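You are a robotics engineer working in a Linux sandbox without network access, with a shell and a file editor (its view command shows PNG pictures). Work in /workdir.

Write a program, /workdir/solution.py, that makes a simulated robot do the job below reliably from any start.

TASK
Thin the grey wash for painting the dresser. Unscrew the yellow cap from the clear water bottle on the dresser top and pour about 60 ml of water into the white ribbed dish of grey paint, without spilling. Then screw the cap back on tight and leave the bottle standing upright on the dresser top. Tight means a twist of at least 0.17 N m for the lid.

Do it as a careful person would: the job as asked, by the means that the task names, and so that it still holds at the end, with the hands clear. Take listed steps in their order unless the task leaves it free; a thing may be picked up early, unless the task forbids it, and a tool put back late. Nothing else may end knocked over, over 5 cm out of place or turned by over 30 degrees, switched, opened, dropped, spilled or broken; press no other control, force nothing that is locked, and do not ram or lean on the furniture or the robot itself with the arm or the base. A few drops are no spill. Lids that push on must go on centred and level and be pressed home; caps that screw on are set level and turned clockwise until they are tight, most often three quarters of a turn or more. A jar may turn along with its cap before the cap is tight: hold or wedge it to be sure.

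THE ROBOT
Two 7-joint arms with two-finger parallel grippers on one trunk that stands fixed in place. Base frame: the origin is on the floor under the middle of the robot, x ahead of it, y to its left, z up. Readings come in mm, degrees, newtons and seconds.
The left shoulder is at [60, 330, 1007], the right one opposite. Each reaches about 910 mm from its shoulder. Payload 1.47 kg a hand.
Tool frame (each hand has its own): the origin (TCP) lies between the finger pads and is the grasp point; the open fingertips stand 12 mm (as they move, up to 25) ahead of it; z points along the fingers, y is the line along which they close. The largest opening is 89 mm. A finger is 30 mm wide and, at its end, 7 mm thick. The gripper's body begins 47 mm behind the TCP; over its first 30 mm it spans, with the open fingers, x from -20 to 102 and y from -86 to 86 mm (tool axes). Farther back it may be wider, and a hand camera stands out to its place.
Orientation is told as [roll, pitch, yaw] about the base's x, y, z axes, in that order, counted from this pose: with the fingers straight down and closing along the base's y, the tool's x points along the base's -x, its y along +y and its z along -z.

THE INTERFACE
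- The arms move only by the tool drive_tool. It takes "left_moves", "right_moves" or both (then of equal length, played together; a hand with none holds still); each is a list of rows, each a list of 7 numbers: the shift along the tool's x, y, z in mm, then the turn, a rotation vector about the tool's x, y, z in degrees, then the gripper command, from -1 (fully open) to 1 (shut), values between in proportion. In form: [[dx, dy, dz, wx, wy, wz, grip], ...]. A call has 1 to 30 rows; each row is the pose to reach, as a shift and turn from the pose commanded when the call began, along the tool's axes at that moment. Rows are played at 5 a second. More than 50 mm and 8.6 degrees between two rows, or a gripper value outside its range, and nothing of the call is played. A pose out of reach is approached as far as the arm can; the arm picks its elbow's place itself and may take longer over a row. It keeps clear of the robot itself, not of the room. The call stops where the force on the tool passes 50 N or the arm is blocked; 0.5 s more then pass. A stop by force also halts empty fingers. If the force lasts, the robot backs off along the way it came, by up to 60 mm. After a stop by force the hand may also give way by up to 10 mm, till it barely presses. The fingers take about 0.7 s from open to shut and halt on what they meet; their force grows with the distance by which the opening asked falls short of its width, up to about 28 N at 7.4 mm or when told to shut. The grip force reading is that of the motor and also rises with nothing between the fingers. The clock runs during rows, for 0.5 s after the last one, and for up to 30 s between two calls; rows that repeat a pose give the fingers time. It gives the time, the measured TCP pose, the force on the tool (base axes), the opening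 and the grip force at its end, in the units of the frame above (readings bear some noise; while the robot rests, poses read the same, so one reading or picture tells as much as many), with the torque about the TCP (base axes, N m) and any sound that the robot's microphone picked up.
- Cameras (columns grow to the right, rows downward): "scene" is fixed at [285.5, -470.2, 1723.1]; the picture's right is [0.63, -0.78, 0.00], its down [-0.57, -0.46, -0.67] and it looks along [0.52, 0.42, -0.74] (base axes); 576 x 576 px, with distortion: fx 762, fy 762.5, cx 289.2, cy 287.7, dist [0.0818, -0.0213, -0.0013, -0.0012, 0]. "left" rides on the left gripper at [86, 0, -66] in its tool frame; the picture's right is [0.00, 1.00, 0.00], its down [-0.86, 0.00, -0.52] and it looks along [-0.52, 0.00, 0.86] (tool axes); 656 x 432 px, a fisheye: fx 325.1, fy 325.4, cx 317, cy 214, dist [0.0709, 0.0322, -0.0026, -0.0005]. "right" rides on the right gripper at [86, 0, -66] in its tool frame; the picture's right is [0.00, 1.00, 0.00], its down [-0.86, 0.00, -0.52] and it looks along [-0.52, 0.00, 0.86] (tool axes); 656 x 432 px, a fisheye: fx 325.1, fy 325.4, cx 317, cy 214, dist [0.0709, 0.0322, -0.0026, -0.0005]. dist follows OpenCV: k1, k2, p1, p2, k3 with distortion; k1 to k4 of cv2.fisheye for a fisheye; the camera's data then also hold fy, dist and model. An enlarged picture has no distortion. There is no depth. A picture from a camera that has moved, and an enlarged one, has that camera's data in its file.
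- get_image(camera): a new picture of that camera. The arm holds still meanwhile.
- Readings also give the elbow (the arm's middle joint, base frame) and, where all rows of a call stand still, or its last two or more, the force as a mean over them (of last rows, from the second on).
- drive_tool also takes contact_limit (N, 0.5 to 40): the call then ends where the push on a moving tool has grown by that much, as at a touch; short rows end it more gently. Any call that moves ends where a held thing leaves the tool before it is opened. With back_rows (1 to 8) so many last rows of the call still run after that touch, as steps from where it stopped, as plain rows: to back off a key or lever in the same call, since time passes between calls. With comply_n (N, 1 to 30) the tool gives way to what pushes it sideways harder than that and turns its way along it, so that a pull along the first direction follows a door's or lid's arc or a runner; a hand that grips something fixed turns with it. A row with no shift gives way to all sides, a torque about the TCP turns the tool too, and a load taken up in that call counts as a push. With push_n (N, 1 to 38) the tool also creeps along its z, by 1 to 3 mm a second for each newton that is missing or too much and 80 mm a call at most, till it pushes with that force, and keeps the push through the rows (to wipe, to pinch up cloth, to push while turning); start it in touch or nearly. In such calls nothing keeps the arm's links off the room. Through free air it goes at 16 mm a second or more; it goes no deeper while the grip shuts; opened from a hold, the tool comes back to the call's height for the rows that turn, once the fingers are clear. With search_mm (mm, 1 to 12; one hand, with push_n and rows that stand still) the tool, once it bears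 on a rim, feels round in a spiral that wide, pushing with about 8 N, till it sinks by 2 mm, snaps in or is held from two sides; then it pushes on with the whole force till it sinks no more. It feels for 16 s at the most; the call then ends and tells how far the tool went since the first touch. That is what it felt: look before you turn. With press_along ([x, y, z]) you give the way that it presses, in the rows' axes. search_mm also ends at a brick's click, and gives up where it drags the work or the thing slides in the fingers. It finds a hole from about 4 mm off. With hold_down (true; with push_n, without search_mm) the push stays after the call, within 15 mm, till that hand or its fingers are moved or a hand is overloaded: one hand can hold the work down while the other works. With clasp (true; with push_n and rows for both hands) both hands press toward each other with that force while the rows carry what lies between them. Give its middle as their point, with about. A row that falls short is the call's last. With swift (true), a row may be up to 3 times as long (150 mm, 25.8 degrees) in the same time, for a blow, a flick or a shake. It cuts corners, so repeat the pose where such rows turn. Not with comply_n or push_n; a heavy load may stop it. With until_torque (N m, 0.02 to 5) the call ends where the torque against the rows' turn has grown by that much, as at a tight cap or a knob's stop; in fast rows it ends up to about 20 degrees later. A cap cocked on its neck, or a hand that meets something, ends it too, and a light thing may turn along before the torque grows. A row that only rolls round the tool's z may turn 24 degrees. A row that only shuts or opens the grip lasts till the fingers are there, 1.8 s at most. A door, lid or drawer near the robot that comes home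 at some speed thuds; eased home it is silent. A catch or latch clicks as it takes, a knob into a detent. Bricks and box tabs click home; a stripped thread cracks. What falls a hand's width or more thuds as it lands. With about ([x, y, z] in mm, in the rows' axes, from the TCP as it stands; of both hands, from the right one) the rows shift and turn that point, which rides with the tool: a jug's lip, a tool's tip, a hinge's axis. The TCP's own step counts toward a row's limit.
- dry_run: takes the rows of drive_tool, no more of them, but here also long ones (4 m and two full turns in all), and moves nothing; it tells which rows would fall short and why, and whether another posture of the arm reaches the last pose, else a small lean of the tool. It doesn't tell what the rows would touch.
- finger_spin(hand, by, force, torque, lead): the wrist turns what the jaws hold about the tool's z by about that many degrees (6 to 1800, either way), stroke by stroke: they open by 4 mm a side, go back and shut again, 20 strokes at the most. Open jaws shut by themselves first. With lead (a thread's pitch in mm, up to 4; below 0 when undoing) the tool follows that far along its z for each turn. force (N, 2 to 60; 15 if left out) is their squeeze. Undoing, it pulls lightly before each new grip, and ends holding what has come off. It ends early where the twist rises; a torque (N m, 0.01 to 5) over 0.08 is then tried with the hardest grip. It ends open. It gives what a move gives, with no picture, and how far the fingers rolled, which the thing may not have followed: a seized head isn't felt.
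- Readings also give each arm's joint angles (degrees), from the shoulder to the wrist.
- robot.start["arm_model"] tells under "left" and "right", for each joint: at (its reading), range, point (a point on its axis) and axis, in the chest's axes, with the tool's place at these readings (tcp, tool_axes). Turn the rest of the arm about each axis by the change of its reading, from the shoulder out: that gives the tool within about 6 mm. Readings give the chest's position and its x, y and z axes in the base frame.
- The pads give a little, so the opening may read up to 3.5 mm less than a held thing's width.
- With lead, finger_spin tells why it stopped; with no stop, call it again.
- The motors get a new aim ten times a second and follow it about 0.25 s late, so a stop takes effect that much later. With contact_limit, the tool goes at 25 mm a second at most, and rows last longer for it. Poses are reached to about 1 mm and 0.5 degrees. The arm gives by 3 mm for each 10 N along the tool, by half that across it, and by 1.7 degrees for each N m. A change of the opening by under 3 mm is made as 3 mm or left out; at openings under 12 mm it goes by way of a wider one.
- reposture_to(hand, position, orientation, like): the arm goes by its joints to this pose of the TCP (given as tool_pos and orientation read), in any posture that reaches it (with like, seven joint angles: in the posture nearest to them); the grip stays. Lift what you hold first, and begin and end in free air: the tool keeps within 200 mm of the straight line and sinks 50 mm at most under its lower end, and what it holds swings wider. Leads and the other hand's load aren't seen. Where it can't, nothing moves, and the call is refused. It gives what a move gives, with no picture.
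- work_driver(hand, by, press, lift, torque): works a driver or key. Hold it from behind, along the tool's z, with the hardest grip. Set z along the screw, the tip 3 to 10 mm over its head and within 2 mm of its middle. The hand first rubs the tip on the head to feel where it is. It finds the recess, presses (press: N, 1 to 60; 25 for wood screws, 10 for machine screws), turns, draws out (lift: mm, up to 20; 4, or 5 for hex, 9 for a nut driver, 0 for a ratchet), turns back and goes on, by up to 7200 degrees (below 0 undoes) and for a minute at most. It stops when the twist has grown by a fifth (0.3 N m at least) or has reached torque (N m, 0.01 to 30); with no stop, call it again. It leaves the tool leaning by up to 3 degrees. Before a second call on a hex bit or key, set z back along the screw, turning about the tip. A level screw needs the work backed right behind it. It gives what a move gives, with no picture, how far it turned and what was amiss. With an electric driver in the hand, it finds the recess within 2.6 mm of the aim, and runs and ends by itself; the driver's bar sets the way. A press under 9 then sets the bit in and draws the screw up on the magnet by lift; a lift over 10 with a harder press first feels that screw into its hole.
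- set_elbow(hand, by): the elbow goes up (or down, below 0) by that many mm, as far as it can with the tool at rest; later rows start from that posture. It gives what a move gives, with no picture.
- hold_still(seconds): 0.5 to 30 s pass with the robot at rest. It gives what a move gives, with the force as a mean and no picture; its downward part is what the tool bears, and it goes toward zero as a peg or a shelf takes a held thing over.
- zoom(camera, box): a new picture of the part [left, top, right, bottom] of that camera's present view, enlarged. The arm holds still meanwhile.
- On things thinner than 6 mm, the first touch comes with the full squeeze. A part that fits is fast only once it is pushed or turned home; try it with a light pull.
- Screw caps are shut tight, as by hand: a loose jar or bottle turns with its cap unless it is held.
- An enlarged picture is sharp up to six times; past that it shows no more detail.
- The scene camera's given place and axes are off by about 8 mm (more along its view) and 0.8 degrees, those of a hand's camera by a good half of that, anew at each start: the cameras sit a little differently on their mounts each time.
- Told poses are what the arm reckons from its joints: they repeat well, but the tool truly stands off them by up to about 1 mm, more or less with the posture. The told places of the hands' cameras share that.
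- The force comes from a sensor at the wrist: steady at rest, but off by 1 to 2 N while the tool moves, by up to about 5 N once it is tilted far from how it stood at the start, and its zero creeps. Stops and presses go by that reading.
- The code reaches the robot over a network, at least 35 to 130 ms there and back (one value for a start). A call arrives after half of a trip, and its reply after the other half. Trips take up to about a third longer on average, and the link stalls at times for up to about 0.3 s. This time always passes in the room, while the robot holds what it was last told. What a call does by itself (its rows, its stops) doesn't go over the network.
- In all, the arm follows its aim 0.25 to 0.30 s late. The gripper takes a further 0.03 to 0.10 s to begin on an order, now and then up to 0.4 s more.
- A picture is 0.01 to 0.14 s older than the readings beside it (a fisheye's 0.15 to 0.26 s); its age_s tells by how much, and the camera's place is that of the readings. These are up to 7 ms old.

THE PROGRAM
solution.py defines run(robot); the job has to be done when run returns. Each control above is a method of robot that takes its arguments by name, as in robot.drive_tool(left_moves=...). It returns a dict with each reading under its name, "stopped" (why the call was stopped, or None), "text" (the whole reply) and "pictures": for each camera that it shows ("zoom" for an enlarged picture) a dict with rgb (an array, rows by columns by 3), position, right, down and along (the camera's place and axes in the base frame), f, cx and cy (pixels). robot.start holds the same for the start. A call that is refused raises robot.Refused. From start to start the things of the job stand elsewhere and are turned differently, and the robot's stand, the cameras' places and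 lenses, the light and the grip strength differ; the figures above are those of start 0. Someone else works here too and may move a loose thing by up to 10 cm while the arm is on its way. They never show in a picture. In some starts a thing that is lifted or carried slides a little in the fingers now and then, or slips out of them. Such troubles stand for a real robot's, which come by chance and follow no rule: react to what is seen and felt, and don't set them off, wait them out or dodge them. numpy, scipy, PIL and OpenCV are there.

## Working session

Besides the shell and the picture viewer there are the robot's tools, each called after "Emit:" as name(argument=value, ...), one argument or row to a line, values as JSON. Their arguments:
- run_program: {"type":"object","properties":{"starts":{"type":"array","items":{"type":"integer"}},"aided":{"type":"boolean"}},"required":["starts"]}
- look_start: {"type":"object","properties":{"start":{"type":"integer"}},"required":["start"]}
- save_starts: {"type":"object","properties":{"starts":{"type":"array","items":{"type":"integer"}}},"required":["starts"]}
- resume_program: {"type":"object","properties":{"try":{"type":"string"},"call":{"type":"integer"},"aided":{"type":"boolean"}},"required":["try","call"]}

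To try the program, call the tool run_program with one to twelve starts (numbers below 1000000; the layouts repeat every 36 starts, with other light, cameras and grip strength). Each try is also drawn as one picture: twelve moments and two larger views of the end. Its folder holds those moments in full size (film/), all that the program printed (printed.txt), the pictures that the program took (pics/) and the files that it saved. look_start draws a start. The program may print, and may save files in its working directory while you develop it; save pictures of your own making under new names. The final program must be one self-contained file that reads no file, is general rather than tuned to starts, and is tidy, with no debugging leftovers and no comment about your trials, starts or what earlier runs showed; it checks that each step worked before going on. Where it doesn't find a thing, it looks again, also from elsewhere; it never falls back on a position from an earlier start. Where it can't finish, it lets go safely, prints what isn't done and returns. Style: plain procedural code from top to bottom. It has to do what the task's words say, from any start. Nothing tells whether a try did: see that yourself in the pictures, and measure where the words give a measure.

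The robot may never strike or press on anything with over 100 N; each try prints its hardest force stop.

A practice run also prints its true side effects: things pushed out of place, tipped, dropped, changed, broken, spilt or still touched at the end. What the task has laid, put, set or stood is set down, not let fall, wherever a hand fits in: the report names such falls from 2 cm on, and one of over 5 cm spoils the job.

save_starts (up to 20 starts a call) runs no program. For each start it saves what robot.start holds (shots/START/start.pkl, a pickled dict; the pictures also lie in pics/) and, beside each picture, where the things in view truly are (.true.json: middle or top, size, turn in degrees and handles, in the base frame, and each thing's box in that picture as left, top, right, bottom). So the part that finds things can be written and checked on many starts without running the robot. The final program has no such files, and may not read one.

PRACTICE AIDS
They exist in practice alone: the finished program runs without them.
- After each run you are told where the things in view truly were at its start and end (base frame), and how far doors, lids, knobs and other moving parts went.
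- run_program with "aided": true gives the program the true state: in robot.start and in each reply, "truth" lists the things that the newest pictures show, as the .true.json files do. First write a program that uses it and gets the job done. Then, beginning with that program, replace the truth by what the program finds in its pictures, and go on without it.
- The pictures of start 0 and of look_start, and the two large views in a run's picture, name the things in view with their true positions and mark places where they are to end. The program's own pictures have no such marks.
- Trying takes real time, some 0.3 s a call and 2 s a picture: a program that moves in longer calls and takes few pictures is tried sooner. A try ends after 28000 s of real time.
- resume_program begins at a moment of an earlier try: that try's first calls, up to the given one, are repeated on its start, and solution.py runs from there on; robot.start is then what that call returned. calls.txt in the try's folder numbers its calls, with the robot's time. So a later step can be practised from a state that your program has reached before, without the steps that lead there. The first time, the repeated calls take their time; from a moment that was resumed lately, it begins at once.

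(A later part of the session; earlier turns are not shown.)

```bash
cd /workdir/runs/046_start139; grep -v "yellow" log.txt | cut -c1-330 | head -90
```

```text
   pic 1 right water b [490.0, -11.0, 964.0] t0 lid [522.0, -69.0, 1125.0] t0 paint d [564.0, 108.0, 888.0] t0
   pic 2 right water b [490.0, -11.0, 964.0] t0 lid [522.0, -69.0, 1125.0] t0 paint d [564.0, 108.0, 888.0] t0
   pic 3 right water b [490.0, -11.0, 964.0] t0 lid [522.0, -69.0, 1125.0] t0 paint d [564.0, 108.0, 888.0] t0
[337.9] === TEST (0, 0) 0 ([([522.0, -69.0, 1125.0], 0, -94.0), ([490.0, -11.0, 964.0], 0, -145.0)], 'rel', array([-0.2, -0.1, -7.9]))
[337.9]   first grip [-8.9  0.1  1.5  0. ]
   pic 6 right water b [490.0, -11.0, 964.0] t0 lid [490.0, -9.0, 1126.0] t0 paint d [564.0, 108.0, 888.0] t0
[344.8]   TRUE SLIDE 8 drive_tool lid [ 0.3  0.2 -9.6  0. ] -> [ -0.4  -0.4 -14.5   0. ] w 30.1 z 254
   pic 10 right water b [490.0, -11.0, 964.0] t0 lid [490.0, -10.0, 1131.0] t0 paint d [564.0, 108.0, 888.0] t0
[349.2] neck [489.7 -10.7] half [1.8 3.8 0. ] from tcp [ 0.2 -1.1]
[351.5]   TRUE SLIDE 13 drive_tool lid [ -0.4  -0.4 -14.5   0. ] -> [ -0.2  -0.6 -16.7   0. ] w 30.7 z 230
[354.4]   STOP 16 drive_tool stopped in row 14 (right hand): the force on the tool changed by as much as was asked; the commanded pose now 
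[357.8] down at 3.2999999999999545 30.1
[357.8]   STOP 17 drive_tool stopped in row 3 (right hand): the force on the tool changed by as much as was asked; the commanded pose now l
[359.0] down at 3.099999999999909 30.1
[359.0] cap slide -23.335348228573352 touch -10.60000000000009 [-1.   0.5  0.1]
   pic 20 right water b [490.0, -11.0, 964.0] t0 lid [490.0, -11.0, 1066.0] t0 paint d [564.0, 108.0, 888.0] t0
[362.7]    lid ([([490.0, -11.0, 1066.0], 0, 135.0), ([490.0, -11.0, 964.0], 0, -145.0)], 'rel', array([-1. , -0.4, 51. ]))
[365.2]   STOP 23 drive_tool stopped in row 8 (right hand): the force on the tool changed by as much as was asked; the commanded pose now l
[367.4]   STOP 24 drive_tool stopped in row 3 (right hand): the force on the tool changed by as much as was asked; the commanded pose now l
[368.6] cap top 233.4
   pic 30 right water b [490.0, -11.0, 964.0] t0 lid [490.0, -11.0, 1066.0] t0 paint d [564.0, 108.0, 888.0] t0
   pic 34 right water b [490.0, -11.0, 964.0] t0 lid [490.0, -11.0, 1066.0] t0 paint d [564.0, 108.0, 888.0] t0
[386.4] neck [489.9 -10.8] half [1.8 3.8 0. ] from tcp [ 0.4 -1.2]
   pic 41 right water b [490.0, -11.0, 965.0] t0 lid [490.0, -11.0, 1066.0] t0 paint d [564.0, 108.0, 888.0] t0
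[394.2]   TRUE SLIDE 42 finger_spin lid [-1.   0.1  3.7  0. ] -> [1.3 0.1 3.3 0. ] w 46.1 z 205
[437.5] spun 720 1.7999999999999545 p[ 490.7  -12.  1068.3] o[   0.4    0.2 -173.9] F[-1.0, 0.3, 0.6] T[-0.04, -0.13, -0.01] w46.1 q[25 12 13 86 -3 83 32] fingers rolled: 720.0 | strokes: 5
[491.3] spun 720 0.7000000000000455 p[ 488.7  -12.3 1067.2] o[   0.5    0.1 -174.3] F[-1.2, 0.6, 0.5] T[-0.09, -0.17, -0.01] w46.1 q[24 12 14 87 -3 82 33] fingers rolled: 720.0 | strokes: 6
[495.1]   STOP 47 drive_tool stopped in row 9 (right hand): the force on the tool changed by as much as was asked; the commanded pose now l
[497.6]   STOP 48 drive_tool stopped in row 3 (right hand): the force on the tool changed by as much as was asked; the commanded pose now l
[498.8] cap top 230.6
   pic 51 right water b [491.0, -12.0, 964.0] t0 lid [491.0, -12.0, 1063.0] t0 paint d [564.0, 108.0, 888.0] t0
   pic 54 right water b [491.0, -12.0, 964.0] t0 lid [491.0, -12.0, 1063.0] t0 paint d [564.0, 108.0, 888.0] t0
   pic 58 right water b [491.0, -12.0, 964.0] t0 lid [491.0, -12.0, 1063.0] t0 paint d [564.0, 108.0, 888.0] t0
[513.5] neck [491. -12.] half [-3.8  1.8  0. ] from tcp [ 1.5 -2.4]
[519.2]   STOP 63 finger_spin it has come off its thread and is still held
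[519.2]   TRUE SLIDE 63 finger_spin water bottle [-8.9  0.1  1.5  0. ] -> [-1.9 -1.3  0.9  0. ] w 69.6 z 110
[528.9] spun -900 6.0 p[ 491.7  -10.3 1072.5] o[ 0.1  0.1 11.6] F[-1.1, 0.6, -2.6] T[-0.1, -0.16, -0.03] w31.2 q[  11   14   30   85   -7   84 -151] fingers rolled: -280.0 | strokes: 2 | stopped: it has come off its thread and is still held
[530.0]   TRUE SLIDE 65 drive_tool water bottle [-1.9 -1.3  0.9  0. ] -> [19.2  0.4  2.4  0. ] w 69.6 z 110
[531.9]   TRUE SLIDE 66 drive_tool water bottle [19.2  0.4  2.4  0. ] -> [42.2 -0.1  3.6  0. ] w 69.6 z 110
   pic 67 right water b [491.0, -12.0, 1015.0] t0 lid [491.0, -13.0, 1114.0] t0 paint d [564.0, 108.0, 888.0] t0
[532.7] cap seen 11.562449835728216
[532.7]   TRUE SLIDE 68 drive_tool water bottle [42.2 -0.1  3.6  0. ] -> [42.1 -8.4 68.5  0. ] w 69.6 z 110
   pic 69 right water b [521.0, -71.0, 1015.0] t0 lid [521.0, -72.0, 1113.0] t0 paint d [564.0, 108.0, 888.0] t0
[535.2] === TEST (0, 0) 0 ([([521.0, -72.0, 1113.0], 0, -8.0), ([521.0, -71.0, 1015.0], 0, -31.0)], 'rel', array([ 0.2, -0.3,  3.7]))
[535.2]   TRUE SLIDE 70 drive_tool water bottle [42.1 -8.4 68.5  0. ] -> [42.1 -4.5 32.9  0. ] w 69.6 z 110
[538.0]   TRUE SLIDE 71 drive_tool water bottle [42.1 -4.5 32.9  0. ] -> [42.1 -0.3  0.5  0. ] w 69.6 z 110
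   pic 73 right water b [490.0, -10.0, 1015.0] t0 lid [490.0, -10.0, 1114.0] t0 paint d [564.0, 108.0, 888.0] t0
   pic 77 right water b [489.0, -10.0, 1015.0] t0 lid [489.0, -10.0, 1114.0] t0 paint d [564.0, 108.0, 888.0] t0
[549.5]   TRUE SLIDE 78 drive_tool water bottle [42.1 -0.3  0.5  0. ] -> [49.2 -0.6 -0.4  0. ] w 69.6 z 110
[552.9]   TRUE SLIDE 79 drive_tool water bottle [49.2 -0.6 -0.4  0. ] -> [57.1 -0.6 -0.4  0. ] w 69.6 z 110
   pic 81 right water b [490.0, -9.0, 1030.0] t0 lid [490.0, -10.0, 1128.0] t0 paint d [564.0, 108.0, 888.0] t0
   pic 85 right water b [489.0, -10.0, 1030.0] t0 lid [489.0, -10.0, 1128.0] t0 paint d [564.0, 108.0, 888.0] t0
```

View /workdir/runs/046_start139/film.png

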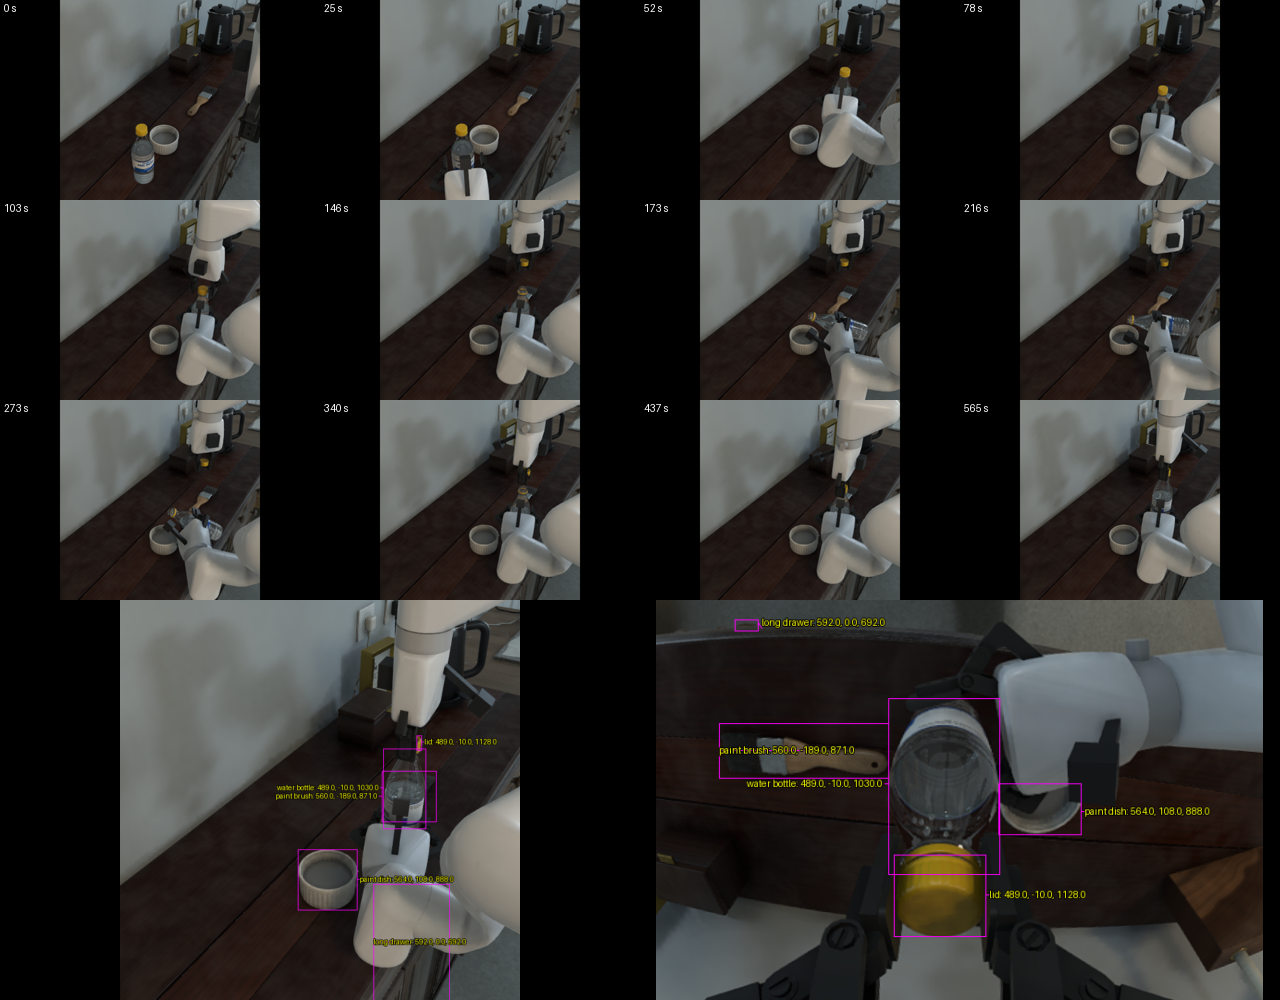

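```bash
cd /workdir/runs/047_start112; grep -v "yellow\|   pic\|STOP\|down at" log.txt | cut -c1-260 | head -90
```

```text
[257.4]   first grip [-8.2  0.6  2.4  0. ]
[259.6] === TEST (3, 0) 0 ([([615.0, 141.0, 1113.0], 0, 35.0), ([553.0, 113.0, 965.0], 0, -134.0)], 'rel', array([ 1.2, -0.2,  3.3]))
[271.1] neck [552.8 112.8] half [2.6 1.  0. ] from tcp [1.8 1.2]
[278.5] cap slide -0.06383601841443465 touch 20.599999999999955 [-0.4 -0.6  0. ]
[289.1]    searched -0.40000000000004565 [-2.  -2.1] 31.3 the left tool went since the first touch: [-2.0, -1.8, -6.6] | stopped in row 2 (left hand): it sank and bears again, or
[292.4]    lid ([([553.0, 112.0, 1066.0], 0, 141.0), ([553.0, 112.0, 964.0], 0, -134.0)], 'rel', array([ 1.6,  0.6, 50.5]))
[297.8] cap top 234.0
[315.3] neck [553.4 112.1] half [2.8 0.9 0. ] from tcp [2.3 0.5]
[338.3] spun 720 -0.5 p[ 553.2  111.  1066. ] o[-0.1 -0.1 83.5] F[-0.2, -0.6, -0.3] T[0.1, -0.02, -0.01] w47.1 q[  8  13  19  85  -4  82 -70] fingers rolled: 260.0 | strokes: 3 | stopped: the twist at the wrist rose to the torque asked for
[345.8] cap top 231.0
[361.6] neck [553.8 112.3] half [-0.8  3.3  0. ] from tcp [2.8 0.7]
[387.5] spun -900 7.7999999999999545 p[ 553.6  111.1 1074.3] o[ -0.1   0.  -48.6] F[-0.1, -0.1, -0.3] T[0.01, 0.0, -0.02] w30.8 q[ 24  13  -1  84   0  84 155] fingers rolled: -281.0 | strokes: 3 | stopped: it has come off its thread and is still held
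[391.2] cap seen 6.310820350439897
[393.5] === TEST (0, -2.5) 4 ([([585.0, 53.0, 1113.0], 0, 93.0), ([553.0, 112.0, 964.0], 0, -134.0)], 'rel', array([1.3, 0.5, 4. ]))
[407.6] neck [553.6 111.9] half [2.6 0.7 0. ] from tcp [2.6 0.3]
[416.5] cap slide 3.6033654603169225 touch 4.529709940470639e-14 [-0.2  0.3  0.4]
[433.8]    searched 0.5000000000000453 [-0.6  0.9] 31.3 the left tool went since the first touch: [-0.7, 0.1, 0.2]
[437.4]    lid ([([553.0, 111.0, 1066.0], 0, 146.0), ([554.0, 112.0, 965.0], 0, -134.0)], 'rel', array([-0.8,  0.1, 44.4]))
[443.1] cap top 233.9
[460.7] neck [553.6 111.3] half [2.7 1.  0. ] from tcp [ 2.6 -0.3]
[485.8] spun 720 1.0 p[ 553.   111.6 1067.5] o[ 0.1  0.1 84.2] F[-0.2, 0.0, -0.3] T[0.01, -0.02, -0.03] w46.7 q[  7  13  20  85  -4  83 -69] fingers rolled: 267.0 | strokes: 3 | stopped: the twist at the wrist rose to the torque asked for
[493.2] cap top 231.0
[508.7] neck [553.6 111.6] half [-0.8  3.4  0. ] from tcp [2.6 0. ]
[532.9] spun -900 8.099999999999909 p[ 554.3  110.2 1074.6] o[  0.1   0.  -48.8] F[0.1, 0.0, -0.4] T[0.01, 0.02, -0.02] w30.8 q[ 24  13   0  83   0  84 155] fingers rolled: -281.0 | strokes: 3 | stopped: it has come off its thread and is still held
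[536.5] cap seen 6.15899213327593
[538.9] === TEST (-2.5, 2.5) 0 ([([585.0, 53.0, 1113.0], 0, 98.0), ([553.0, 112.0, 965.0], 0, -134.0)], 'rel', array([1.6, 0.5, 4.1]))
[552.8] neck [553.6 111.6] half [2.6 0.8 0. ] from tcp [ 2.6 -0. ]
[561.2] cap slide 0.28751553091349535 touch 6.200000000000091 [0.1 0.3 0.7]
[578.5]    searched 6.000000000000045 [ 0.7 -1.1] 30.8 the left tool went since the first touch: [0.2, -0.9, -0.1]
[591.4]    searched 4.529709940470639e-14 [ 2.5 -5.1] 30.8 the left tool went since the first touch: [1.8, -4.0, -6.3] | stopped in row 2 (left hand): it sank and bears again, or 
[594.7]    lid ([([553.0, 111.0, 1066.0], 0, 152.0), ([553.0, 112.0, 965.0], 0, -135.0)], 'rel', array([ 1.1,  0.4, 50.1]))
[600.4] cap top 234.3
[617.8] neck [552.7 111.3] half [2.7 1.  0. ] from tcp [ 1.7 -0.3]
[643.4] spun 720 1.0 p[ 552.7  110.8 1067.5] o[ 0.1  0.1 83.9] F[0.4, -0.3, -0.2] T[0.05, 0.06, -0.02] w46.0 q[  7  13  19  85  -4  83 -69] fingers rolled: 267.0 | strokes: 3 | stopped: the twist at the wrist rose to the torque asked for
[650.8] cap top 231.1
[666.2] neck [553.1 111.3] half [-0.9  3.1  0. ] from tcp [ 2.1 -0.3]
[692.4] spun -900 9.200000000000045 p[ 553.   109.3 1075.7] o[  0.    0.1 -48.3] F[0.5, -0.2, -0.2] T[0.04, 0.07, -0.03] w30.8 q[ 24  13   0  83   0  84 156] fingers rolled: -281.0 | strokes: 3 | stopped: it has come off its thread and is still held
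[696.1] cap seen 6.771477228192168
[698.5] === TEST (0, 3.5) -4 ([([584.0, 53.0, 1112.0], 1, 102.0), ([553.0, 111.0, 965.0], 0, -135.0)], 'rel', array([ 1.9, -0.1,  3.7]))
[712.3] neck [552.8 111.2] half [2.7 0.9 0. ] from tcp [ 1.8 -0.4]
[720.6] cap slide -3.685953169243959 touch 7.099999999999954 [ 0.1 -0.3  0.4]
[737.9]    searched 6.899999999999909 [-0.8  0.6] 30.8 the left tool went since the first touch: [-0.4, 1.1, -0.1]
[752.2]    searched 6.700000000000091 [-8.9  5.4] 30.8 the left tool went since the first touch: [-8.2, 4.7, 0.0]
[769.4] neck [552.7 111.2] half [2.5 0.8 0. ] from tcp [ 1.7 -0.4]
[777.7] cap slide 0.5836853609201711 touch 6.700000000000091 [0.1 0.  0.4]
[783.8]    searched 0.5000000000000453 [-0.5 -1.6] 30.8 the left tool went since the first touch: [-0.8, -1.5, -6.2] | stopped in row 2 (left hand): it sank and bears again, or
[787.1]    lid ([([551.0, 112.0, 1066.0], 0, 156.0), ([551.0, 112.0, 965.0], 0, -135.0)], 'rel', array([ 1.7,  0.5, 50.3]))
[792.8] cap top 234.0
[810.2] neck [551.9 111.6] half [2.6 0.9 0. ] from tcp [0.9 0. ]
[834.0] spun 720 0.20000000000004547 p[ 551.7  111.4 1066.7] o[ 0.1  0.1 82.5] F[0.1, -0.4, -0.2] T[0.05, 0.01, -0.03] w46.0 q[  8  12  18  86  -4  82 -71] fingers rolled: 261.0 | strokes: 3 | stopped: the twist at the wrist rose to the torque asked for
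[841.2] cap top 230.9
[856.7] neck [552.1 111.7] half [-0.7  3.2  0. ] from tcp [1.1 0.1]
[880.9] spun -900 9.0 p[ 551.8  110.6 1075.5] o[  0.1  -0.1 -48.4] F[0.4, -0.4, 0.1] T[0.05, 0.06, -0.04] w31.3 q[ 24  12   0  84   0  84 156] fingers rolled: -281.0 | strokes: 3 | stopped: it has come off its thread and is still held
[884.4] cap seen 5.999964670689806
[886.7] === TEST (-4, 0) 0 ([([583.0, 54.0, 1112.0], 0, 107.0), ([552.0, 112.0, 965.0], 0, -135.0)], 'rel', array([ 1.8, -0.2,  4.1]))
[900.6] neck [551.8 111.9] half [2.8 0.9 0. ] from tcp [0.8 0.3]
[907.4] cap slide 1.2212613540467885 touch 7.000000000000045 [ 0.3 -0.2  0.6]
[915.3]    searched 0.5999999999999543 [ 3.2 -2.1] 31.3 the left tool went since the first touch: [2.4, -1.6, -6.3] | stopped in row 2 (left hand): it sank and bears again, or 
[918.5]    lid ([([551.0, 112.0, 1066.0], 0, 161.0), ([551.0, 112.0, 965.0], 0, -135.0)], 'rel', array([ 1.3,  1.1, 50.9]))
[924.2] cap top 234.0
[941.6] neck [550.9 111.6] half [2.6 1.  0. ] from tcp [-0.1 -0. ]
[965.2] spun 720 0.5 p[ 550.3  111.2 1067. ] o[ 0.   0.1 80.3] F[0.6, -0.3, 0.0] T[0.04, 0.09, -0.01] w47.1 q[  8  12  19  86  -4  82 -73] fingers rolled: 267.0 | strokes: 3 | stopped: the twist at the wrist rose to the torque asked for
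[972.4] cap top 231.0
[988.5] neck [551.  111.9] half [-0.7  3.3  0. ] from tcp [-0.   0.3]
[1013.8] spun -900 7.7999999999999545 p[ 551.2  111.6 1074.3] o[ -0.1  -0.1 -48.7] F[0.3, 0.0, 0.3] T[0.0, 0.04, -0.01] w31.3 q[ 24  12   0  84   0  84 155] fingers rolled: -281.0 | strokes: 3 | stopped: it has come off its thread and is still held
[1017.5] cap seen 5.250406469085959
[1019.8] === TEST (2.5, -2.5) 0 ([([581.0, 53.0, 1113.0], 0, 114.0), ([551.0, 112.0, 965.0], 0, -135.0)], 'rel', array([ 1.1, -0.4,  4.1]))
[1033.9] neck [550.9 111.6] half [2.5 0.9 0. ] from tcp [-0.2  0. ]
[1042.2] cap slide -0.45548773436888723 touch 6.399999999999909 [ 0.  -0.4  1.2]
[1051.8]    searched -0.20000000000000018 [-3.1  2.4] 31.3 the left tool went since the first touch: [-3.1, 2.3, -6.4] | stopped in row 2 (left hand): it sank and bears again, or 
[1055.0]    lid ([([550.0, 112.0, 1066.0], 0, 168.0), ([550.0, 112.0, 965.0], 0, -135.0)], 'rel', array([-0. ,  0.3, 50.1]))
[1060.7] cap top 234.0
[1078.1] neck [550.6 112.4] half [2.7 0.7 0. ] from tcp [-0.4  0.8]
[1101.6] spun 720 0.0 p[ 550.   112.4 1066.5] o[-0.2  0.1 82.4] F[0.2, -0.2, 0.7] T[0.04, 0.02, -0.02] w46.7 q[  7  12  19  86  -4  82 -71] fingers rolled: 260.0 | strokes: 3 | stopped: the twist at the wrist rose to the torque asked for
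[1108.8] cap top 231.1
[1124.3] neck [550.4 112.3] half [-0.7  3.3  0. ] from tcp [-0.6  0.7]
[1148.5] spun -900 7.5 p[ 550.   111.9 1074. ] o[  0.   -0.3 -48.5] F[0.5, -0.2, 0.6] T[0.04, 0.06, -0.02] w30.8 q[ 23  12   1  85   0  83 156] fingers rolled: -281.0 | strokes: 3 | stopped: it has come off its thread and is still held
[1152.2] cap seen 5.873995903789307
```

```bash
cd /workdir/dev; cat p2_plan.py p3_see.py
```

```text
# ---------------------------------------------------------------- reach and clearance

UPPER_ARM = (52.5, 293.0)
FOREARM = (-77.5, 342.5)
WRIST_OFFSET = 76.0
HAND_LENGTH = 247.0
APPROACH = ((185, 130), (30, 130), (30, 60), (30, 0))
HOVER = CAP_MIDDLE + 54
HAND_BALLS = np.array([
    [0, 45, 5, 16], [0, -45, 5, 16], [0, 50, -25, 18], [0, -50, -25, 18], [0, 64, -58, 16], [0, -64, -58, 16],
    [0, 22, -75, 30], [0, -22, -75, 30], [0, 14, -120, 40], [0, -14, -120, 40], [-38, 0, -100, 24],
    [88, 0, -82, 22], [0, 0, -170, 42], [0, 0, -215, 44], [0, 0, -250, 46]], float)
BOTTLE_BALLS = np.array([[-80, 0, 0, 34], [-35, 0, 0, 34], [10, 0, 0, 34], [45, 0, 0, 30], [80, 0, 0, 18]], float)


def unit(vectors):
    return vectors / (np.linalg.norm(vectors, axis=-1, keepdims=True) + 1e-9)


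def dot(a, b):
    return (a * b).sum(-1)


def posture(hand, poses):
    """The elbow-up postures for a list of poses.

    Gives the joint angles, the margin to the nearest joint limit, and balls that cover arm and hand.
    """
    positions, axes = np.array([p for p, _ in poses]), np.array([a for _, a in poses])
    shoulder = job.shoulder[hand]
    along = axes[:, :, 2]
    upper, fore = np.hypot(*UPPER_ARM), np.hypot(*FOREARM)
    upper_lean, fore_lean = np.arctan2(*UPPER_ARM), np.arctan2(*FOREARM)
    wrist = positions - HAND_LENGTH * along + 30 * UP
    for _ in range(14):
        reach = wrist - shoulder
        swing = np.arctan2(reach[:, 1], reach[:, 0])
        out = np.stack([np.cos(swing), np.sin(swing), 0 * swing], -1)
        stretch = (dot(reach, reach) - upper ** 2 - fore ** 2) / (2 * upper * fore)
        bend = np.arccos(np.clip(stretch, -1, 1))
        lean = np.arctan2(dot(reach, out), reach[:, 2]) - np.arctan2(fore * np.sin(bend), upper + fore * np.cos(bend))
        slope = lean + bend - fore_lean
        forearm = np.sin(slope)[:, None] * out + np.cos(slope)[:, None] * UP
        offset = unit(forearm - dot(forearm, along)[:, None] * along)
        miss = positions - HAND_LENGTH * along - WRIST_OFFSET * offset - wrist
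        wrist = wrist + 0.7 * miss
    normal, hinge = np.cross(UP, out), unit(np.cross(forearm, along))
    joints = np.degrees(np.stack([
        swing, lean - upper_lean, 0 * swing, bend + upper_lean - fore_lean,
        np.arctan2(dot(np.cross(normal, hinge), forearm), dot(normal, hinge)),
        np.arccos(np.clip(dot(forearm, along), -1, 1)),
        np.arctan2(dot(np.cross(offset, axes[:, :, 0]), along), dot(offset, axes[:, :, 0]))], -1))
    joints[:, ::2] *= -SIDE[hand]
    margin = np.min([joints[:, 3] - 34, 170 - joints[:, 3], 174 - abs(joints[:, 4]), joints[:, 5] - 12,
                     175 - joints[:, 5], 174 - abs(joints[:, 6])], 0)
    margin[np.linalg.norm(miss, axis=1) > 3] = -50
    elbow = shoulder + upper * (np.sin(lean)[:, None] * out + np.cos(lean)[:, None] * UP)
    bone = wrist - FOREARM[1] * forearm
    centres = [(shoulder + elbow) / 2, elbow] + [bone + share * (wrist - bone) for share in (0, 0.25, 0.5, 0.75, 1)]
    centres = np.concatenate([np.stack(centres, 1),
                              positions[:, None] + np.einsum("nij,mj->nmi", axes, HAND_BALLS[:, :3])], 1)
    return SimpleNamespace(joints=joints, margin=margin, centres=centres,
                           radii=np.r_[70, 80, 65, 55, 55, 58, 64, HAND_BALLS[:, 3]])


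def gap_to_post(centres, radii, place, radius, height):
    out = np.hypot(centres[..., 0] - place[0], centres[..., 1] - place[1]) - radius
    over = centres[..., 2] - job.top - height
    return float((np.hypot(np.maximum(out, 0), np.maximum(over, 0)) - radii).min())


def gap_to_room(centres, radii):
    """The least distance to the dresser top, the wall, and the things that stand at both its ends."""
    x, y, z = centres[..., 0] - job.front, centres[..., 1], centres[..., 2] - job.top

    def corner(*outside):
        return np.sqrt(sum(np.maximum(distance, 0) ** 2 for distance in outside))

    return float((np.min([corner(-x, z), DRESSER_DEPTH + 10 - x,
                          corner(290 - x, job.left_end - y, z - 340),
                          corner(225 - x, job.left_end + 110 - y, z - 340),
                          corner(295 - x, y - job.right_end, z - 95),
                          corner(170 - x, y - job.right_end + 170, z - 260)], 0) - radii).min())


def gap_between(one, other):
    apart = np.linalg.norm(one.centres.reshape(-1, 1, len(one.radii), 1, 3)
                           - other.centres.reshape(1, -1, 1, len(other.radii), 3), axis=-1)
    return float((apart - one.radii[:, None] - other.radii).min())


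def bare_within(place):
    """How far around a place the dresser top is bare."""
    i = np.clip(round((place[0] - job.map.x) / job.map.cell), 0, job.map.free.shape[0] - 1)
    j = np.clip(round((place[1] - job.map.y) / job.map.cell), 0, job.map.free.shape[1] - 1)
    return float(job.map.free[i, j])


def can_stand(place):
    return place[0] > job.front + BOTTLE_RADIUS and bare_within(place) > BOTTLE_RADIUS


def ease(hand, poses, mind_dish=True):
    """How freely a hand can hold the bottle at these poses: below zero it cannot."""
    arm = posture(hand, poses)
    if arm.joints[:, 4].min() < 0:
        return -99.0
    gap = gap_to_room(arm.centres, arm.radii)
    if mind_dish:
        gap = min(gap, gap_to_post(arm.centres, arm.radii, job.dish, DISH_RADIUS, DISH_HEIGHT))
    return float(min(arm.margin.min(), gap - 2))


def side_pose(place, heading, lift=0.0, back=0.0):
    axes = level_axes(heading)
    return above(place, GRIP_HEIGHT + lift) - back * axes[:, 2], axes


def headings(hand):
    """A hand comes from its own side, which leaves the middle to the other one."""
    return [-SIDE[hand] * angle for angle in range(10, 101, 5)]


def best_of(options, enough=18.0):
    """From (ease, cost, choice): the cheapest choice, where ease short of enough counts as a cost."""
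    rated = [(cost + 6 * max(0.0, enough - free), free, choice) for free, cost, choice in options if free > 0]
    return min(rated, key=lambda item: item[0]) if rated else None


def plan_grasp(hand, place):
    options = []
    for heading in headings(hand):
        poses = [side_pose(place, heading, lift, back) for lift, back in APPROACH + ((0, 0), (0, 60), (70, 0))]
        options.append((ease(hand, poses), 0.3 * abs(abs(heading) - 50), heading))
    return best_of(options)


def pour_way(hand, heading):
    """The level direction toward which the bottle tilts."""
    return -SIDE[hand] * level_axes(heading)[:, 1]


def bare_under_foot(hand, heading):
    way = pour_way(hand, heading)[:2]
    return min(bare_within(job.dish - distance * way) for distance in (135, 160, 190)) > BOTTLE_RADIUS + 8


def pour_pose(hand, heading, tilt, lip=None):
    """The pose that holds the bottle at this tilt: low over the dresser, its lip moving in over the dish."""
    axes = level_axes(heading) @ turn(UP, -SIDE[hand] * tilt)
    lip = np.array([BOTTLE_HEIGHT - GRIP_HEIGHT, -SIDE[hand] * MOUTH_RADIUS, 0]) if lip is None else lip
    sine, cosine = np.sin(np.radians(tilt)), np.cos(np.radians(tilt))
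    foot = BOTTLE_HEIGHT * cosine + (BOTTLE_RADIUS - MOUTH_RADIUS) * sine
    knuckle = (lip[0] + 16) * cosine + (78 - MOUTH_RADIUS) * sine
    height = max(foot + (14 if bare_under_foot(hand, heading) else 26), knuckle + 20, DISH_HEIGHT + 38)
    short = 8 + 115 * max(0.0, 1 - tilt / 58) ** 1.3
    return above(job.dish, height) - short * pour_way(hand, heading) - axes @ lip, axes


def plan_pour(hand):
    options = []
    for heading in headings(hand):
        poses = [pour_pose(hand, heading, tilt) for tilt in (0, 20, 40, 60, 75, 95)]
        body = np.array([p + a[:, 0] * along for p, a in poses for along in (-85, -30, 30)])
        off_edge = float(np.clip(job.front + 45 - poses[0][0][0], 0, 45))
        cost = 0.3 * abs(abs(heading) - 50) + off_edge + 20 * (not bare_under_foot(hand, heading))
        options.append((min(ease(hand, poses, mind_dish=False), gap_to_room(body, 30.0) + 8), cost, heading))
    return best_of(options, enough=9.0)


def plan_carry(hand, start, end):
    """A path for the upright bottle from one pose to another, as low as what lies under it allows."""
    track = line(start, end, step=14, swing=4)
    lift = 15.0 if min(bare_within(p) for p, _ in track) > BOTTLE_RADIUS + 8 else 32.0
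    if min(flat_distance(p, job.dish) for p, _ in track) < BOTTLE_RADIUS + DISH_RADIUS + 18:
        lift = DISH_HEIGHT + 28
    for lift in (lift, DISH_HEIGHT + 28):
        poses = [(above(p, GRIP_HEIGHT + lift + job.slid), axes) for p, axes in [start] + track]
        free = ease(hand, poses[::2] + poses[-1:])
        if free > 4:
            break
    return free, lift, poses


def bearing(start, end):
    return float(np.degrees(np.arctan2(end[1] - start[1], end[0] - start[0])))


def cap_pose(hand, place, height, spin):
    """The capper upright over a place, its wrist turned clockwise by spin from the middle of its range."""
    return above(place, height), down_axes(bearing(job.shoulder[hand], place) + 180 - spin)


def spin_of(hand):
    position, axes = job.aim[hand]
    return (bearing(job.shoulder[hand], position) - bearing((0, 0), axes[:, 0]) + 180) % 360 - 180


def plan_work(hand, start, pour_heading):
    """A place to stand the bottle where the other hand reaches the cap, and the holder's heading there."""
    pour_start = pour_pose(hand, pour_heading, 0)
    places = [np.array([x, y]) for x in job.front + np.arange(55, 200, 20) for y in range(-300, 341, 20)]
    places = [place for place in places if bare_within(place) > BOTTLE_RADIUS + 14
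              and flat_distance(place, job.dish) > BOTTLE_RADIUS + DISH_RADIUS + 35] + [start[0][:2]]
    reach = posture(OTHER[hand], [cap_pose(OTHER[hand], place, HOVER, 0) for place in places]).margin

    def detour(place):
        way = flat_distance(place, start[0])
        return (0.2 * (way + 2 * flat_distance(place, pour_start[0])) + 25 * (way > 1)
                + max(0.0, job.front + 75 - place[0]))

    options = []
    for place, margin in sorted(zip(places, reach), key=lambda item: detour(item[0]) + 6 * max(0, 18 - item[1])):
        if margin < 4:
            continue
        capper = posture(OTHER[hand], [cap_pose(OTHER[hand], place, CAP_MIDDLE + 8, 0)])
        capper.centres, capper.radii = capper.centres[:, :7], capper.radii[:7]
        rated = []
        for heading in headings(hand)[::2] + [heading_of(start[1])]:
            poses = [side_pose(place, heading), side_pose(place, heading, back=90)]
            free = min(ease(hand, poses), gap_between(posture(hand, poses[:1]), capper) - 30)
            rated.append((free, 0.2 * (abs(heading - heading_of(start[1])) + abs(heading - pour_heading)), heading))
        best = best_of(rated)
        if best:
            pose = side_pose(place, best[2])
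            there, back = plan_carry(hand, start, pose), plan_carry(hand, pose, pour_start)
            options.append((min(best[1], margin, there[0] + 6, back[0] + 6),
                            detour(place) + 0.4 * (there[1] + back[1]), (place, best[2])))
        if sum(free > 0 for free, _, _ in options) >= 14:
            break
    return best_of(options)


def plan_job(hand):
    """Grasp, work place and pour for this hand as the holder, with their cost; None if it can't do all."""
    grasp, pour = plan_grasp(hand, job.bottle), plan_pour(hand)
    work = grasp and pour and plan_work(hand, side_pose(job.bottle, grasp[2]), pour[2])
    return work and SimpleNamespace(cost=grasp[0] + work[0] + pour[0], grasp=grasp[2], pour=pour[2],
                                    place=work[2][0], heading=work[2][1])


def plan_parking(hand, holder_poses):
    """The nearest place where the capper is clear of the holder's path, and sees the dish past its fingers."""
    holder = posture(OTHER[hand], holder_poses)
    bottle = SimpleNamespace(radii=BOTTLE_BALLS[:, 3],
                             centres=np.array([p + BOTTLE_BALLS[:, :3] @ a.T for p, a in holder_poses]))
    position = job.aim[hand][0]
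    places = [above((x, y), HOVER + rise) for x in job.front + np.arange(40, 260, 35) for y in range(-420, 421, 35)
              for rise in (0, 60, 130)]
    places = [position] + sorted(places, key=lambda p: flat_distance(p, position) + 2.5 * abs(p[2] - position[2])
                                 + 1.5 * max(0.0, job.front + 100 - p[0]))
    for place in places:
        facing_dish = bearing(job.shoulder[hand], place) - bearing(job.dish, place)
        spins = [(facing_dish + aside + 180) % 360 - 180 for aside in (-60, 60)]
        spin = min(spins, key=lambda angle: abs(angle + 30))
        arm = posture(hand, [cap_pose(hand, place, place[2] - job.top, spin)])
        if (arm.joints[0, 3] > 42 and gap_to_room(arm.centres, arm.radii) > 30
                and min(gap_between(arm, holder), gap_between(arm, bottle)) > 45):
            return place, spin
    raise Trouble("there is no room to hold the cap out of the way")


def plan_cap_rest(hand):
    """A bare place on the dresser, away from the bottle and its holder, that the capper can reach down to."""
    holder = posture(OTHER[hand], [job.aim[OTHER[hand]]])
    places = [np.array([x, y]) for x in job.front + np.arange(40, 260, 30) for y in range(-360, 361, 30)]
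    for place in sorted(places, key=lambda p: flat_distance(p, job.bottle)):
        if bare_within(place) > 40 and flat_distance(place, job.bottle) > 150 and flat_distance(place, job.dish) > 130:
            arm = posture(hand, [cap_pose(hand, place, height, 0) for height in (HOVER, 150, 50)])
            if arm.margin.min() > 4 and gap_between(arm, holder) > 25 and gap_to_room(arm.centres, arm.radii) > 10:
                return place
    raise Trouble("there is no room to set the cap down")


# ---------------------------------------------------------------- pictures

def picture(camera):
    view = dict(job.robot.get_image(camera=camera)["pictures"][camera])
    if camera in HANDS:
        view["position"] = view["position"] + pose_of(camera)[1] @ job.mount_error[camera]
    return view


def camera_axes(view):
    return np.array([view["right"], view["down"], view["along"]], float)


def distort(view, x, y):
    """Lens model: from the ideal picture plane (for a fisheye, angles) to the real one."""
    k = view.get("dist")
    r2 = x * x + y * y
    if view.get("model") == "fisheye":
        gain = 1 + r2 * (k[0] + r2 * (k[1] + r2 * (k[2] + r2 * k[3])))
        return x * gain, y * gain
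    if k is None:
        return x, y
    r2 = np.minimum(r2, 1.5)
    gain = 1 + r2 * (k[0] + r2 * (k[1] + r2 * k[4]))
    return (x * gain + 2 * k[2] * x * y + k[3] * (r2 + 2 * x * x),
            y * gain + k[2] * (r2 + 2 * y * y) + 2 * k[3] * x * y)


def project(view, points):
    x, y, z = np.moveaxis((np.asarray(points, float) - view["position"]) @ camera_axes(view).T, -1, 0)
    if view.get("model") == "fisheye":
        off = np.hypot(x, y) + 1e-9
        scale = np.minimum(np.arctan2(off, z), 1.6) / off
< truncated lines 308-330 >
...stype(np.float32)
    flat = pixels.reshape(-1, pixels.shape[-2], 2)
    values = cv2.remap(image.astype(np.float32), flat[..., 0], flat[..., 1], cv2.INTER_LINEAR,
                       borderMode=cv2.BORDER_CONSTANT, borderValue=(np.nan,) * 4)
    return values.reshape(pixels.shape[:-1] + image.shape[2:])


def circle(radius, height, count=48):
    angles = np.linspace(0, 2 * np.pi, count, endpoint=False)
    return np.stack([radius * np.cos(angles), radius * np.sin(angles), np.full(count, float(height))], -1)


def outline(*circles):
    return np.vstack([circle(radius, height) for radius, height in circles])


CAP_SHAPE = outline((13.6, 6.5), (15.2, 4.9), (15.2, -6.5))
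RING_SHAPE = outline((15.3, 2.0), (15.3, -2.0))
CAPPED_SHAPE = np.vstack([CAP_SHAPE, RING_SHAPE + (RING_MIDDLE - CAP_MIDDLE) * UP])


def yellow_blobs(view):
    """Outlines (as pixels) of the strongly yellow patches in a picture, with their glossy parts."""
    red, green, blue = np.moveaxis(cv2.GaussianBlur(view["rgb"].astype(np.float32), (0, 0), 0.8), -1, 0)
    strength = np.minimum(red, green) - blue
    hue = (green - blue) / np.maximum(red - blue, 1)
    purity = np.where((strength > 18) & (red > 0.92 * green), strength / np.maximum(red, 1), 0)
    labels, _ = ndimage.label(ndimage.binary_dilation(purity > 0.4, iterations=2))
    blobs = []
    for index, box in enumerate(ndimage.find_objects(labels), 1):
        box = tuple(slice(max(0, part.start - 14), part.stop + 14) for part in box)
        core = (labels[box] == index) & (purity[box] > 0.4)
        if core.sum() < 12:
            continue
        best = core & (strength[box] >= 0.6 * np.percentile(strength[box][core], 80))
        unlike = abs(hue[box] - np.median(hue[box][best]))
        share = strength[box] / np.median(strength[box][best])
        alike = (core & (unlike < 0.07) & (share > 0.36)) | ((purity[box] > 0.22) & (unlike < 0.14) & (share > 0.55))
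        pieces, _ = ndimage.label(ndimage.binary_opening(alike, np.ones((2, 2))))
        own = np.isin(pieces, pieces[best]) & (pieces > 0)
        if own.sum() < 12:
            continue
        near = cv2.dilate(own.astype(np.uint8), np.ones((3, 3), np.uint8), iterations=2)
        peak = ndimage.maximum_filter(np.where(own, strength[box], 0), 7)
        share = np.where(near, strength[box] / np.maximum(peak, 1), 0)
        fine = cv2.resize(share.astype(np.float32), None, fx=4, fy=4, interpolation=cv2.INTER_LINEAR) > 0.5
        hull = cv2.convexHull(np.argwhere(fine)[:, ::-1].astype(np.int32))[:, 0]
        pixels = (hull + 0.5) / 4 - 0.5 + [box[1].start, box[0].start]
        cut = pixels.min() < 1.5 or (pixels.max(0) > np.array(red.shape[::-1]) - 2.5).any()
        blobs.append(SimpleNamespace(pixels=pixels, middle=(pixels.min(0) + pixels.max(0)) / 2, cut=cut,
                                     area=fine.sum() / 16, filled=fine.sum() / max(1, cv2.contourArea(hull))))
    return blobs


def fit_outline(view, blob, shape, height=None, upper_half=False):
    """Where a convex shape must be to show as this blob, at a given height or at any.

    Returns the place and the mean misfit of the two outlines in mm.
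    """
    eye = np.array(view["position"], float)
    ahead = rays(view, blob.middle)
    across = np.cross(ahead, view["down"])
    across /= np.linalg.norm(across)
    angles = np.linspace(0, 2 * np.pi, 32, endpoint=False)
    ways = np.outer(np.cos(angles), across) + np.outer(np.sin(angles), np.cross(ahead, across))
    if upper_half:
        ways = ways[ways @ view["down"] < 0.1]

    def extent(vectors):
        return ((vectors @ ways.T) / np.maximum(vectors @ ahead, 1e-3)[:, None]).max(0)

    seen = extent(rays(view, blob.pixels))
    if height is None:
        distance = extent(shape + 200 * ahead).mean() * 200 / seen.mean()
    else:
        distance = float(np.clip((height - eye[2]) / min(ahead[2], -0.02), 30, 5000))
    guess = eye + distance * ahead

    def place(values):
        return values if height is None else np.append(values, height)

    values = guess if height is None else guess[:2]
    for loss in ("soft_l1", "cauchy"):
        fit = least_squares(lambda trial: (extent(shape + place(trial) - eye) - seen) * distance, values,
                            loss=loss, f_scale=0.25, max_nfev=30)
        values = fit.x
    return place(values), float(np.abs(fit.fun).mean())


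def over_dresser(place):
    return 380 < place[0] < 1000 and abs(place[1]) < 650


def find_bottle(views):
    """The yellow cap on its bottle, where at least two cameras agree on it; else None."""
    found = []
    for number, view in enumerate(views):
        for blob in yellow_blobs(view):
            if blob.filled < 0.7 or blob.cut:
                continue
            place, misfit = fit_outline(view, blob, CAPPED_SHAPE, job.top + CAP_MIDDLE)
            if over_dresser(place) and misfit < 4.5:
                found.append((number, place, place - view["position"]))
    best = None
    for _, place, _ in found:
        weight, total, seen_by = np.zeros((3, 3)), np.zeros(3), set()
        for number, other, sight in found:
            distance = np.linalg.norm(sight)
            sideways = np.eye(3) - np.outer(sight, sight) / distance ** 2
            if number not in seen_by and np.linalg.norm(sideways @ (other - place)) < 18 + 0.025 * distance:
                seen_by.add(number)
                weight += sideways / (distance + 300) ** 2
                total += sideways @ other / (distance + 300) ** 2
        if len(seen_by) >= 2 and (best is None or len(seen_by) > best[0]):
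            best = len(seen_by), np.linalg.solve(weight[:2, :2], total[:2] - weight[:2, 2] * place[2])
    return None if best is None else best[1]


def robot_mask(view):
    """The pixels that the white arms, and a bottle that they hold, may cover."""
    height, width = view["rgb"].shape[:2]
    sights = rays(view, np.stack(np.meshgrid(np.arange(1.5, width, 4), np.arange(1.5, height, 4)), -1))
    covered = np.zeros(sights.shape[:2], bool)
    for hand in HANDS:
        (position, axes), elbow = pose_of(hand), reading(hand, "elbow")
        wrist = position - HAND_LENGTH * axes[:, 2]
        arm = np.vstack([np.linspace(wrist + 55 * UP, elbow, 6), np.linspace(elbow, job.shoulder[hand], 5)])
        holds_bottle = job.grip[hand] == SHUT and reading(hand, "width") > 45
        balls = np.vstack([HAND_BALLS[6:], BOTTLE_BALLS[:3]]) if holds_bottle else HAND_BALLS[6:]
        centres = np.vstack([position + balls[:, :3] @ axes.T, arm]) - view["position"]
        for centre, radius in zip(centres, np.r_[balls[:, 3] + 14, np.full(len(arm), 95)]):
            distance = np.linalg.norm(centre)
            if distance > 150:
                covered |= sights @ centre > np.sqrt(distance ** 2 - radius ** 2)
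    return cv2.resize(covered.astype(np.uint8), (width, height), interpolation=cv2.INTER_NEAREST) > 0


def dish_match(view, xs, ys):
    """For a grid of places, how much the picture looks like a pale dish on dark wood there."""
    grey = cv2.GaussianBlur(view["rgb"].min(2).astype(np.float32), (0, 0), 0.7)
    bright = np.where(robot_mask(view), np.nan, np.log(grey + 8))
    grid = np.stack(np.meshgrid(xs, ys, [job.top], indexing="ij"), -1)[:, :, 0]
    facing = np.arctan2(view["position"][1] - grid[..., 1], view["position"][0] - grid[..., 0])

    def at(radius, height, angle):
        angle = facing + np.radians(angle)
        offset = np.stack([radius * np.cos(angle), radius * np.sin(angle), np.full_like(angle, height)], -1)
        return sample(view, bright, grid + offset)

    steps = [at(43, 48, angle) - at(58, 50, angle) for angle in range(105, 256, 25)]
    steps += [at(45, 8, angle) - at(57, 0, angle) for angle in range(-75, 76, 25)]
    steps += [at(44, height, angle) - at(58, height, angle) for angle in (-90, 90) for height in (20, 40)]
    seen = np.isfinite(steps).sum(0)
    return np.nansum(np.clip(steps, -0.3, 0.8), 0) / np.maximum(0.85 * seen + 0.15 * len(steps), 10) / 0.8


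def find_dish(views, near=None, reach=130):
    """The dish, from as many views as show it; else None."""
    if near is None:
        xs, ys = np.arange(job.front + 20, job.front + DRESSER_DEPTH, 4.0), np.arange(-500, 550, 4.0)
    else:
        xs, ys = (np.arange(middle - reach, middle + reach, 3.0) for middle in near[:2])
    matches = [dish_match(view, xs, ys) for view in views]
    total = sum(ndimage.maximum_filter(np.maximum(match, 0) ** 3, 5) for match in matches)
    i, j = np.unravel_index(np.argmax(ndimage.gaussian_filter(total, 1)), total.shape)
    window = np.s_[max(0, i - 6):i + 7, max(0, j - 6):j + 7]
    places, weights = [], []
    for view, match in zip(views, matches):
        part = match[window]
        if part.max() > 0.68:
            share = np.maximum(part - 0.9 * part.max(), 0)
            places.append([share.sum(1) @ xs[window[0]], share.sum(0) @ ys[window[1]]] / share.sum())
            weights.append(part.max() ** 4 / np.linalg.norm(above(places[-1], 0) - view["position"]) ** 2)
    return np.average(places, 0, weights) if places else None


def map_dresser(views):
    """Find the front edge of the dresser top, and which parts of the top are bare wood."""
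    xs, ys = np.arange(340, 1060, 4.0), np.arange(-600, 700, 4.0)
    grid = np.stack(np.meshgrid(xs, ys, [job.top], indexing="ij"), -1)[:, :, 0]
    tops = [np.log(sample(view, cv2.GaussianBlur(view["rgb"].astype(np.float32), (0, 0), 1), grid) + 6)
            for view in views]
    with warnings.catch_warnings():
        warnings.simplefilter("ignore")
        across = np.nanmean([np.nanmedian(top[:, (ys > -300) & (ys < 400)], 1) for top in tops], 0)
    rise = np.nan_to_num(np.roll(across, -2, 0) - np.roll(across, 2, 0))
    back = xs[np.argmax(np.where((xs > 780) & (xs < 1040), rise.mean(1), 0))]
    job.front = xs[np.argmax(np.where(abs(xs - back + DRESSER_DEPTH) < 45, rise[:, 0] - 1.3 * rise[:, 1], -9))]
    on_top = ((xs > job.front + 6) & (xs < back - 10))[:, None] & np.ones(len(ys), bool)
    bare = np.zeros(on_top.shape, bool)
    for top in tops:
        light, redness = top[..., 1], ndimage.gaussian_filter(top[..., 0] - top[..., 1], 1)
        usual = on_top & (abs(ys - 50) < 350) & np.isfinite(redness)
        bare |= (light < np.median(light[usual]) + 0.55) & (redness > np.percentile(redness[usual], 25) - 0.1)
    things = ndimage.binary_opening(on_top & ~bare, iterations=1)
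    job.map = SimpleNamespace(x=xs[0], y=ys[0], cell=4.0, things=things, grid=grid)


def mark_clutter():
    """Take the bottle and the dish off the map, and note where the things at the dresser's ends begin."""
    x, y = job.map.grid[..., 0], job.map.grid[..., 1]
    from_bottle, from_dish = (np.hypot(x - place[0], y - place[1]) for place in (job.bottle, job.dish))
    things = job.map.things & (from_bottle > BOTTLE_RADIUS + 15) & (from_dish > DISH_RADIUS + 15)
    job.map.free = job.map.cell * ndimage.distance_transform_edt(~things)
    at_left = things & (x > job.front + 260) & (y > 280) & (from_bottle > 110) & (from_dish > 110)
    job.left_end = np.percentile(y[at_left], 2) - 40 if at_left.sum() > 30 else 360.0
    job.left_end = max(job.left_end, job.bottle[1] + 70)
    job.right_end = min(-280.0, job.dish[1] - 65, job.bottle[1] - 90)


def find_yellow(view, shape, near, reach, height=None, upper_half=False):
    """The place of a yellow part of this shape, within reach of where it is expected; else None."""
    fits = [fit_outline(view, blob, shape, height, upper_half) for blob in yellow_blobs(view)
            if not blob.cut and blob.area > 40]
    #D note("yellow", [(p - near, round(m, 2)) for p, m in fits if np.linalg.norm(p - near) < 2 * reach])
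    fits = [(misfit + 2 * np.linalg.norm(place - near) / reach, place) for place, misfit in fits
            if misfit < (2.0 if height is None else 3.5) and np.linalg.norm(place - near) < reach]
    return min(fits, key=lambda fit: fit[0])[1] if fits else None


def arc(view, centre, angles):
    """Level unit vectors round the dish, counted from the side that is farthest from the camera."""
    away = centre - view["position"]
    angles = np.arctan2(away[1], away[0]) + np.radians(angles)
    return np.stack([np.cos(angles), np.sin(angles), 0 * angles], -1)


def fit_rim(view, centre, spans=(14, 5, 3)):
    """The middle of the dish's rim, from its far edge against the wood; None if that doesn't show."""
    bright = np.log(cv2.GaussianBlur(view["rgb"].min(2).astype(np.float32), (0, 0), 0.8) + 8)
    eye = np.array(view["position"], float)
    for span in spans:
        radii = DISH_RADIUS + np.arange(-span, span + 0.1, 0.25)
        points = centre + radii[None, :, None] * arc(view, centre, np.arange(-110, 111, 3))[:, None]
        values = sample(view, bright, points)
        drop = np.nan_to_num(values[:, :-4] - values[:, 4:])
        edge = drop.max(1) > 0.12
        if edge.sum() < 20:
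            return None
        sights = points[np.arange(len(points)), drop.argmax(1) + 2][edge] - eye

        def misfit(middle):
            on_rim = eye + sights * (middle[2] - eye[2]) / sights[:, 2:] - middle
            return np.append(np.hypot(on_rim[:, 0], on_rim[:, 1]) - DISH_RADIUS,
                             0.03 * (middle[2] - job.top - DISH_HEIGHT))

        fit = least_squares(misfit, centre, loss="cauchy", f_scale=0.4)
        centre = fit.x
    return centre if (np.abs(fit.fun) < 0.5).sum() > 20 else None


WALL_DEPTHS = np.arange(8.0, 40.0, 0.2)


def wall_strip(view, rim):
    """The far inner wall of the dish, unrolled: log colour by depth under the rim and by angle."""
    points = rim + DISH_INNER_RADIUS * arc(view, rim, np.arange(-70, 70.1, 0.5)) - WALL_DEPTHS[:, None, None] * UP
    return np.log(sample(view, view["rgb"], points) + 4)


def level_depth(strip, deepest):
    """How far under the rim the liquid stands.

    Running water shows as a step to a darker, bluer wall; wash at rest lies in a dark line of shadow.
    """
    strip = ndimage.gaussian_filter1d(strip[:, np.isfinite(strip).all((0, 2))], 3, axis=1)
    allowed = (WALL_DEPTHS > 14) & (WALL_DEPTHS < deepest)
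    drop = np.median(ndimage.gaussian_filter1d(strip @ [-2.0, -0.3, 1.3], 2.5, axis=0, order=1), 1) * allowed
    edge = WALL_DEPTHS[drop.argmax()]
    bright = np.median(strip.mean(2) - strip[20:60].mean((0, 2)), 1)
    bend = ndimage.gaussian_filter1d(bright, 6, order=2, mode="nearest")
    bend *= allowed & (WALL_DEPTHS > edge - 1) & (WALL_DEPTHS < edge + 4.5)
    line_depth = WALL_DEPTHS[bend.argmax()]
    lighter = np.interp(line_depth + 3.5, WALL_DEPTHS, bright) - np.interp(line_depth, WALL_DEPTHS, bright)
    score = bend if lighter > 0.07 else drop
    near = abs(WALL_DEPTHS - WALL_DEPTHS[score.argmax()]) < 1.5
    #D job.strength = edge, line_depth, lighter, drop.max() / 0.2
    depth = np.average(WALL_DEPTHS[near], weights=np.maximum(score[near] - 0.6 * score.max(), 1e-12))
    return float(depth - SHADOW_DEPTH * (score is bend))
```

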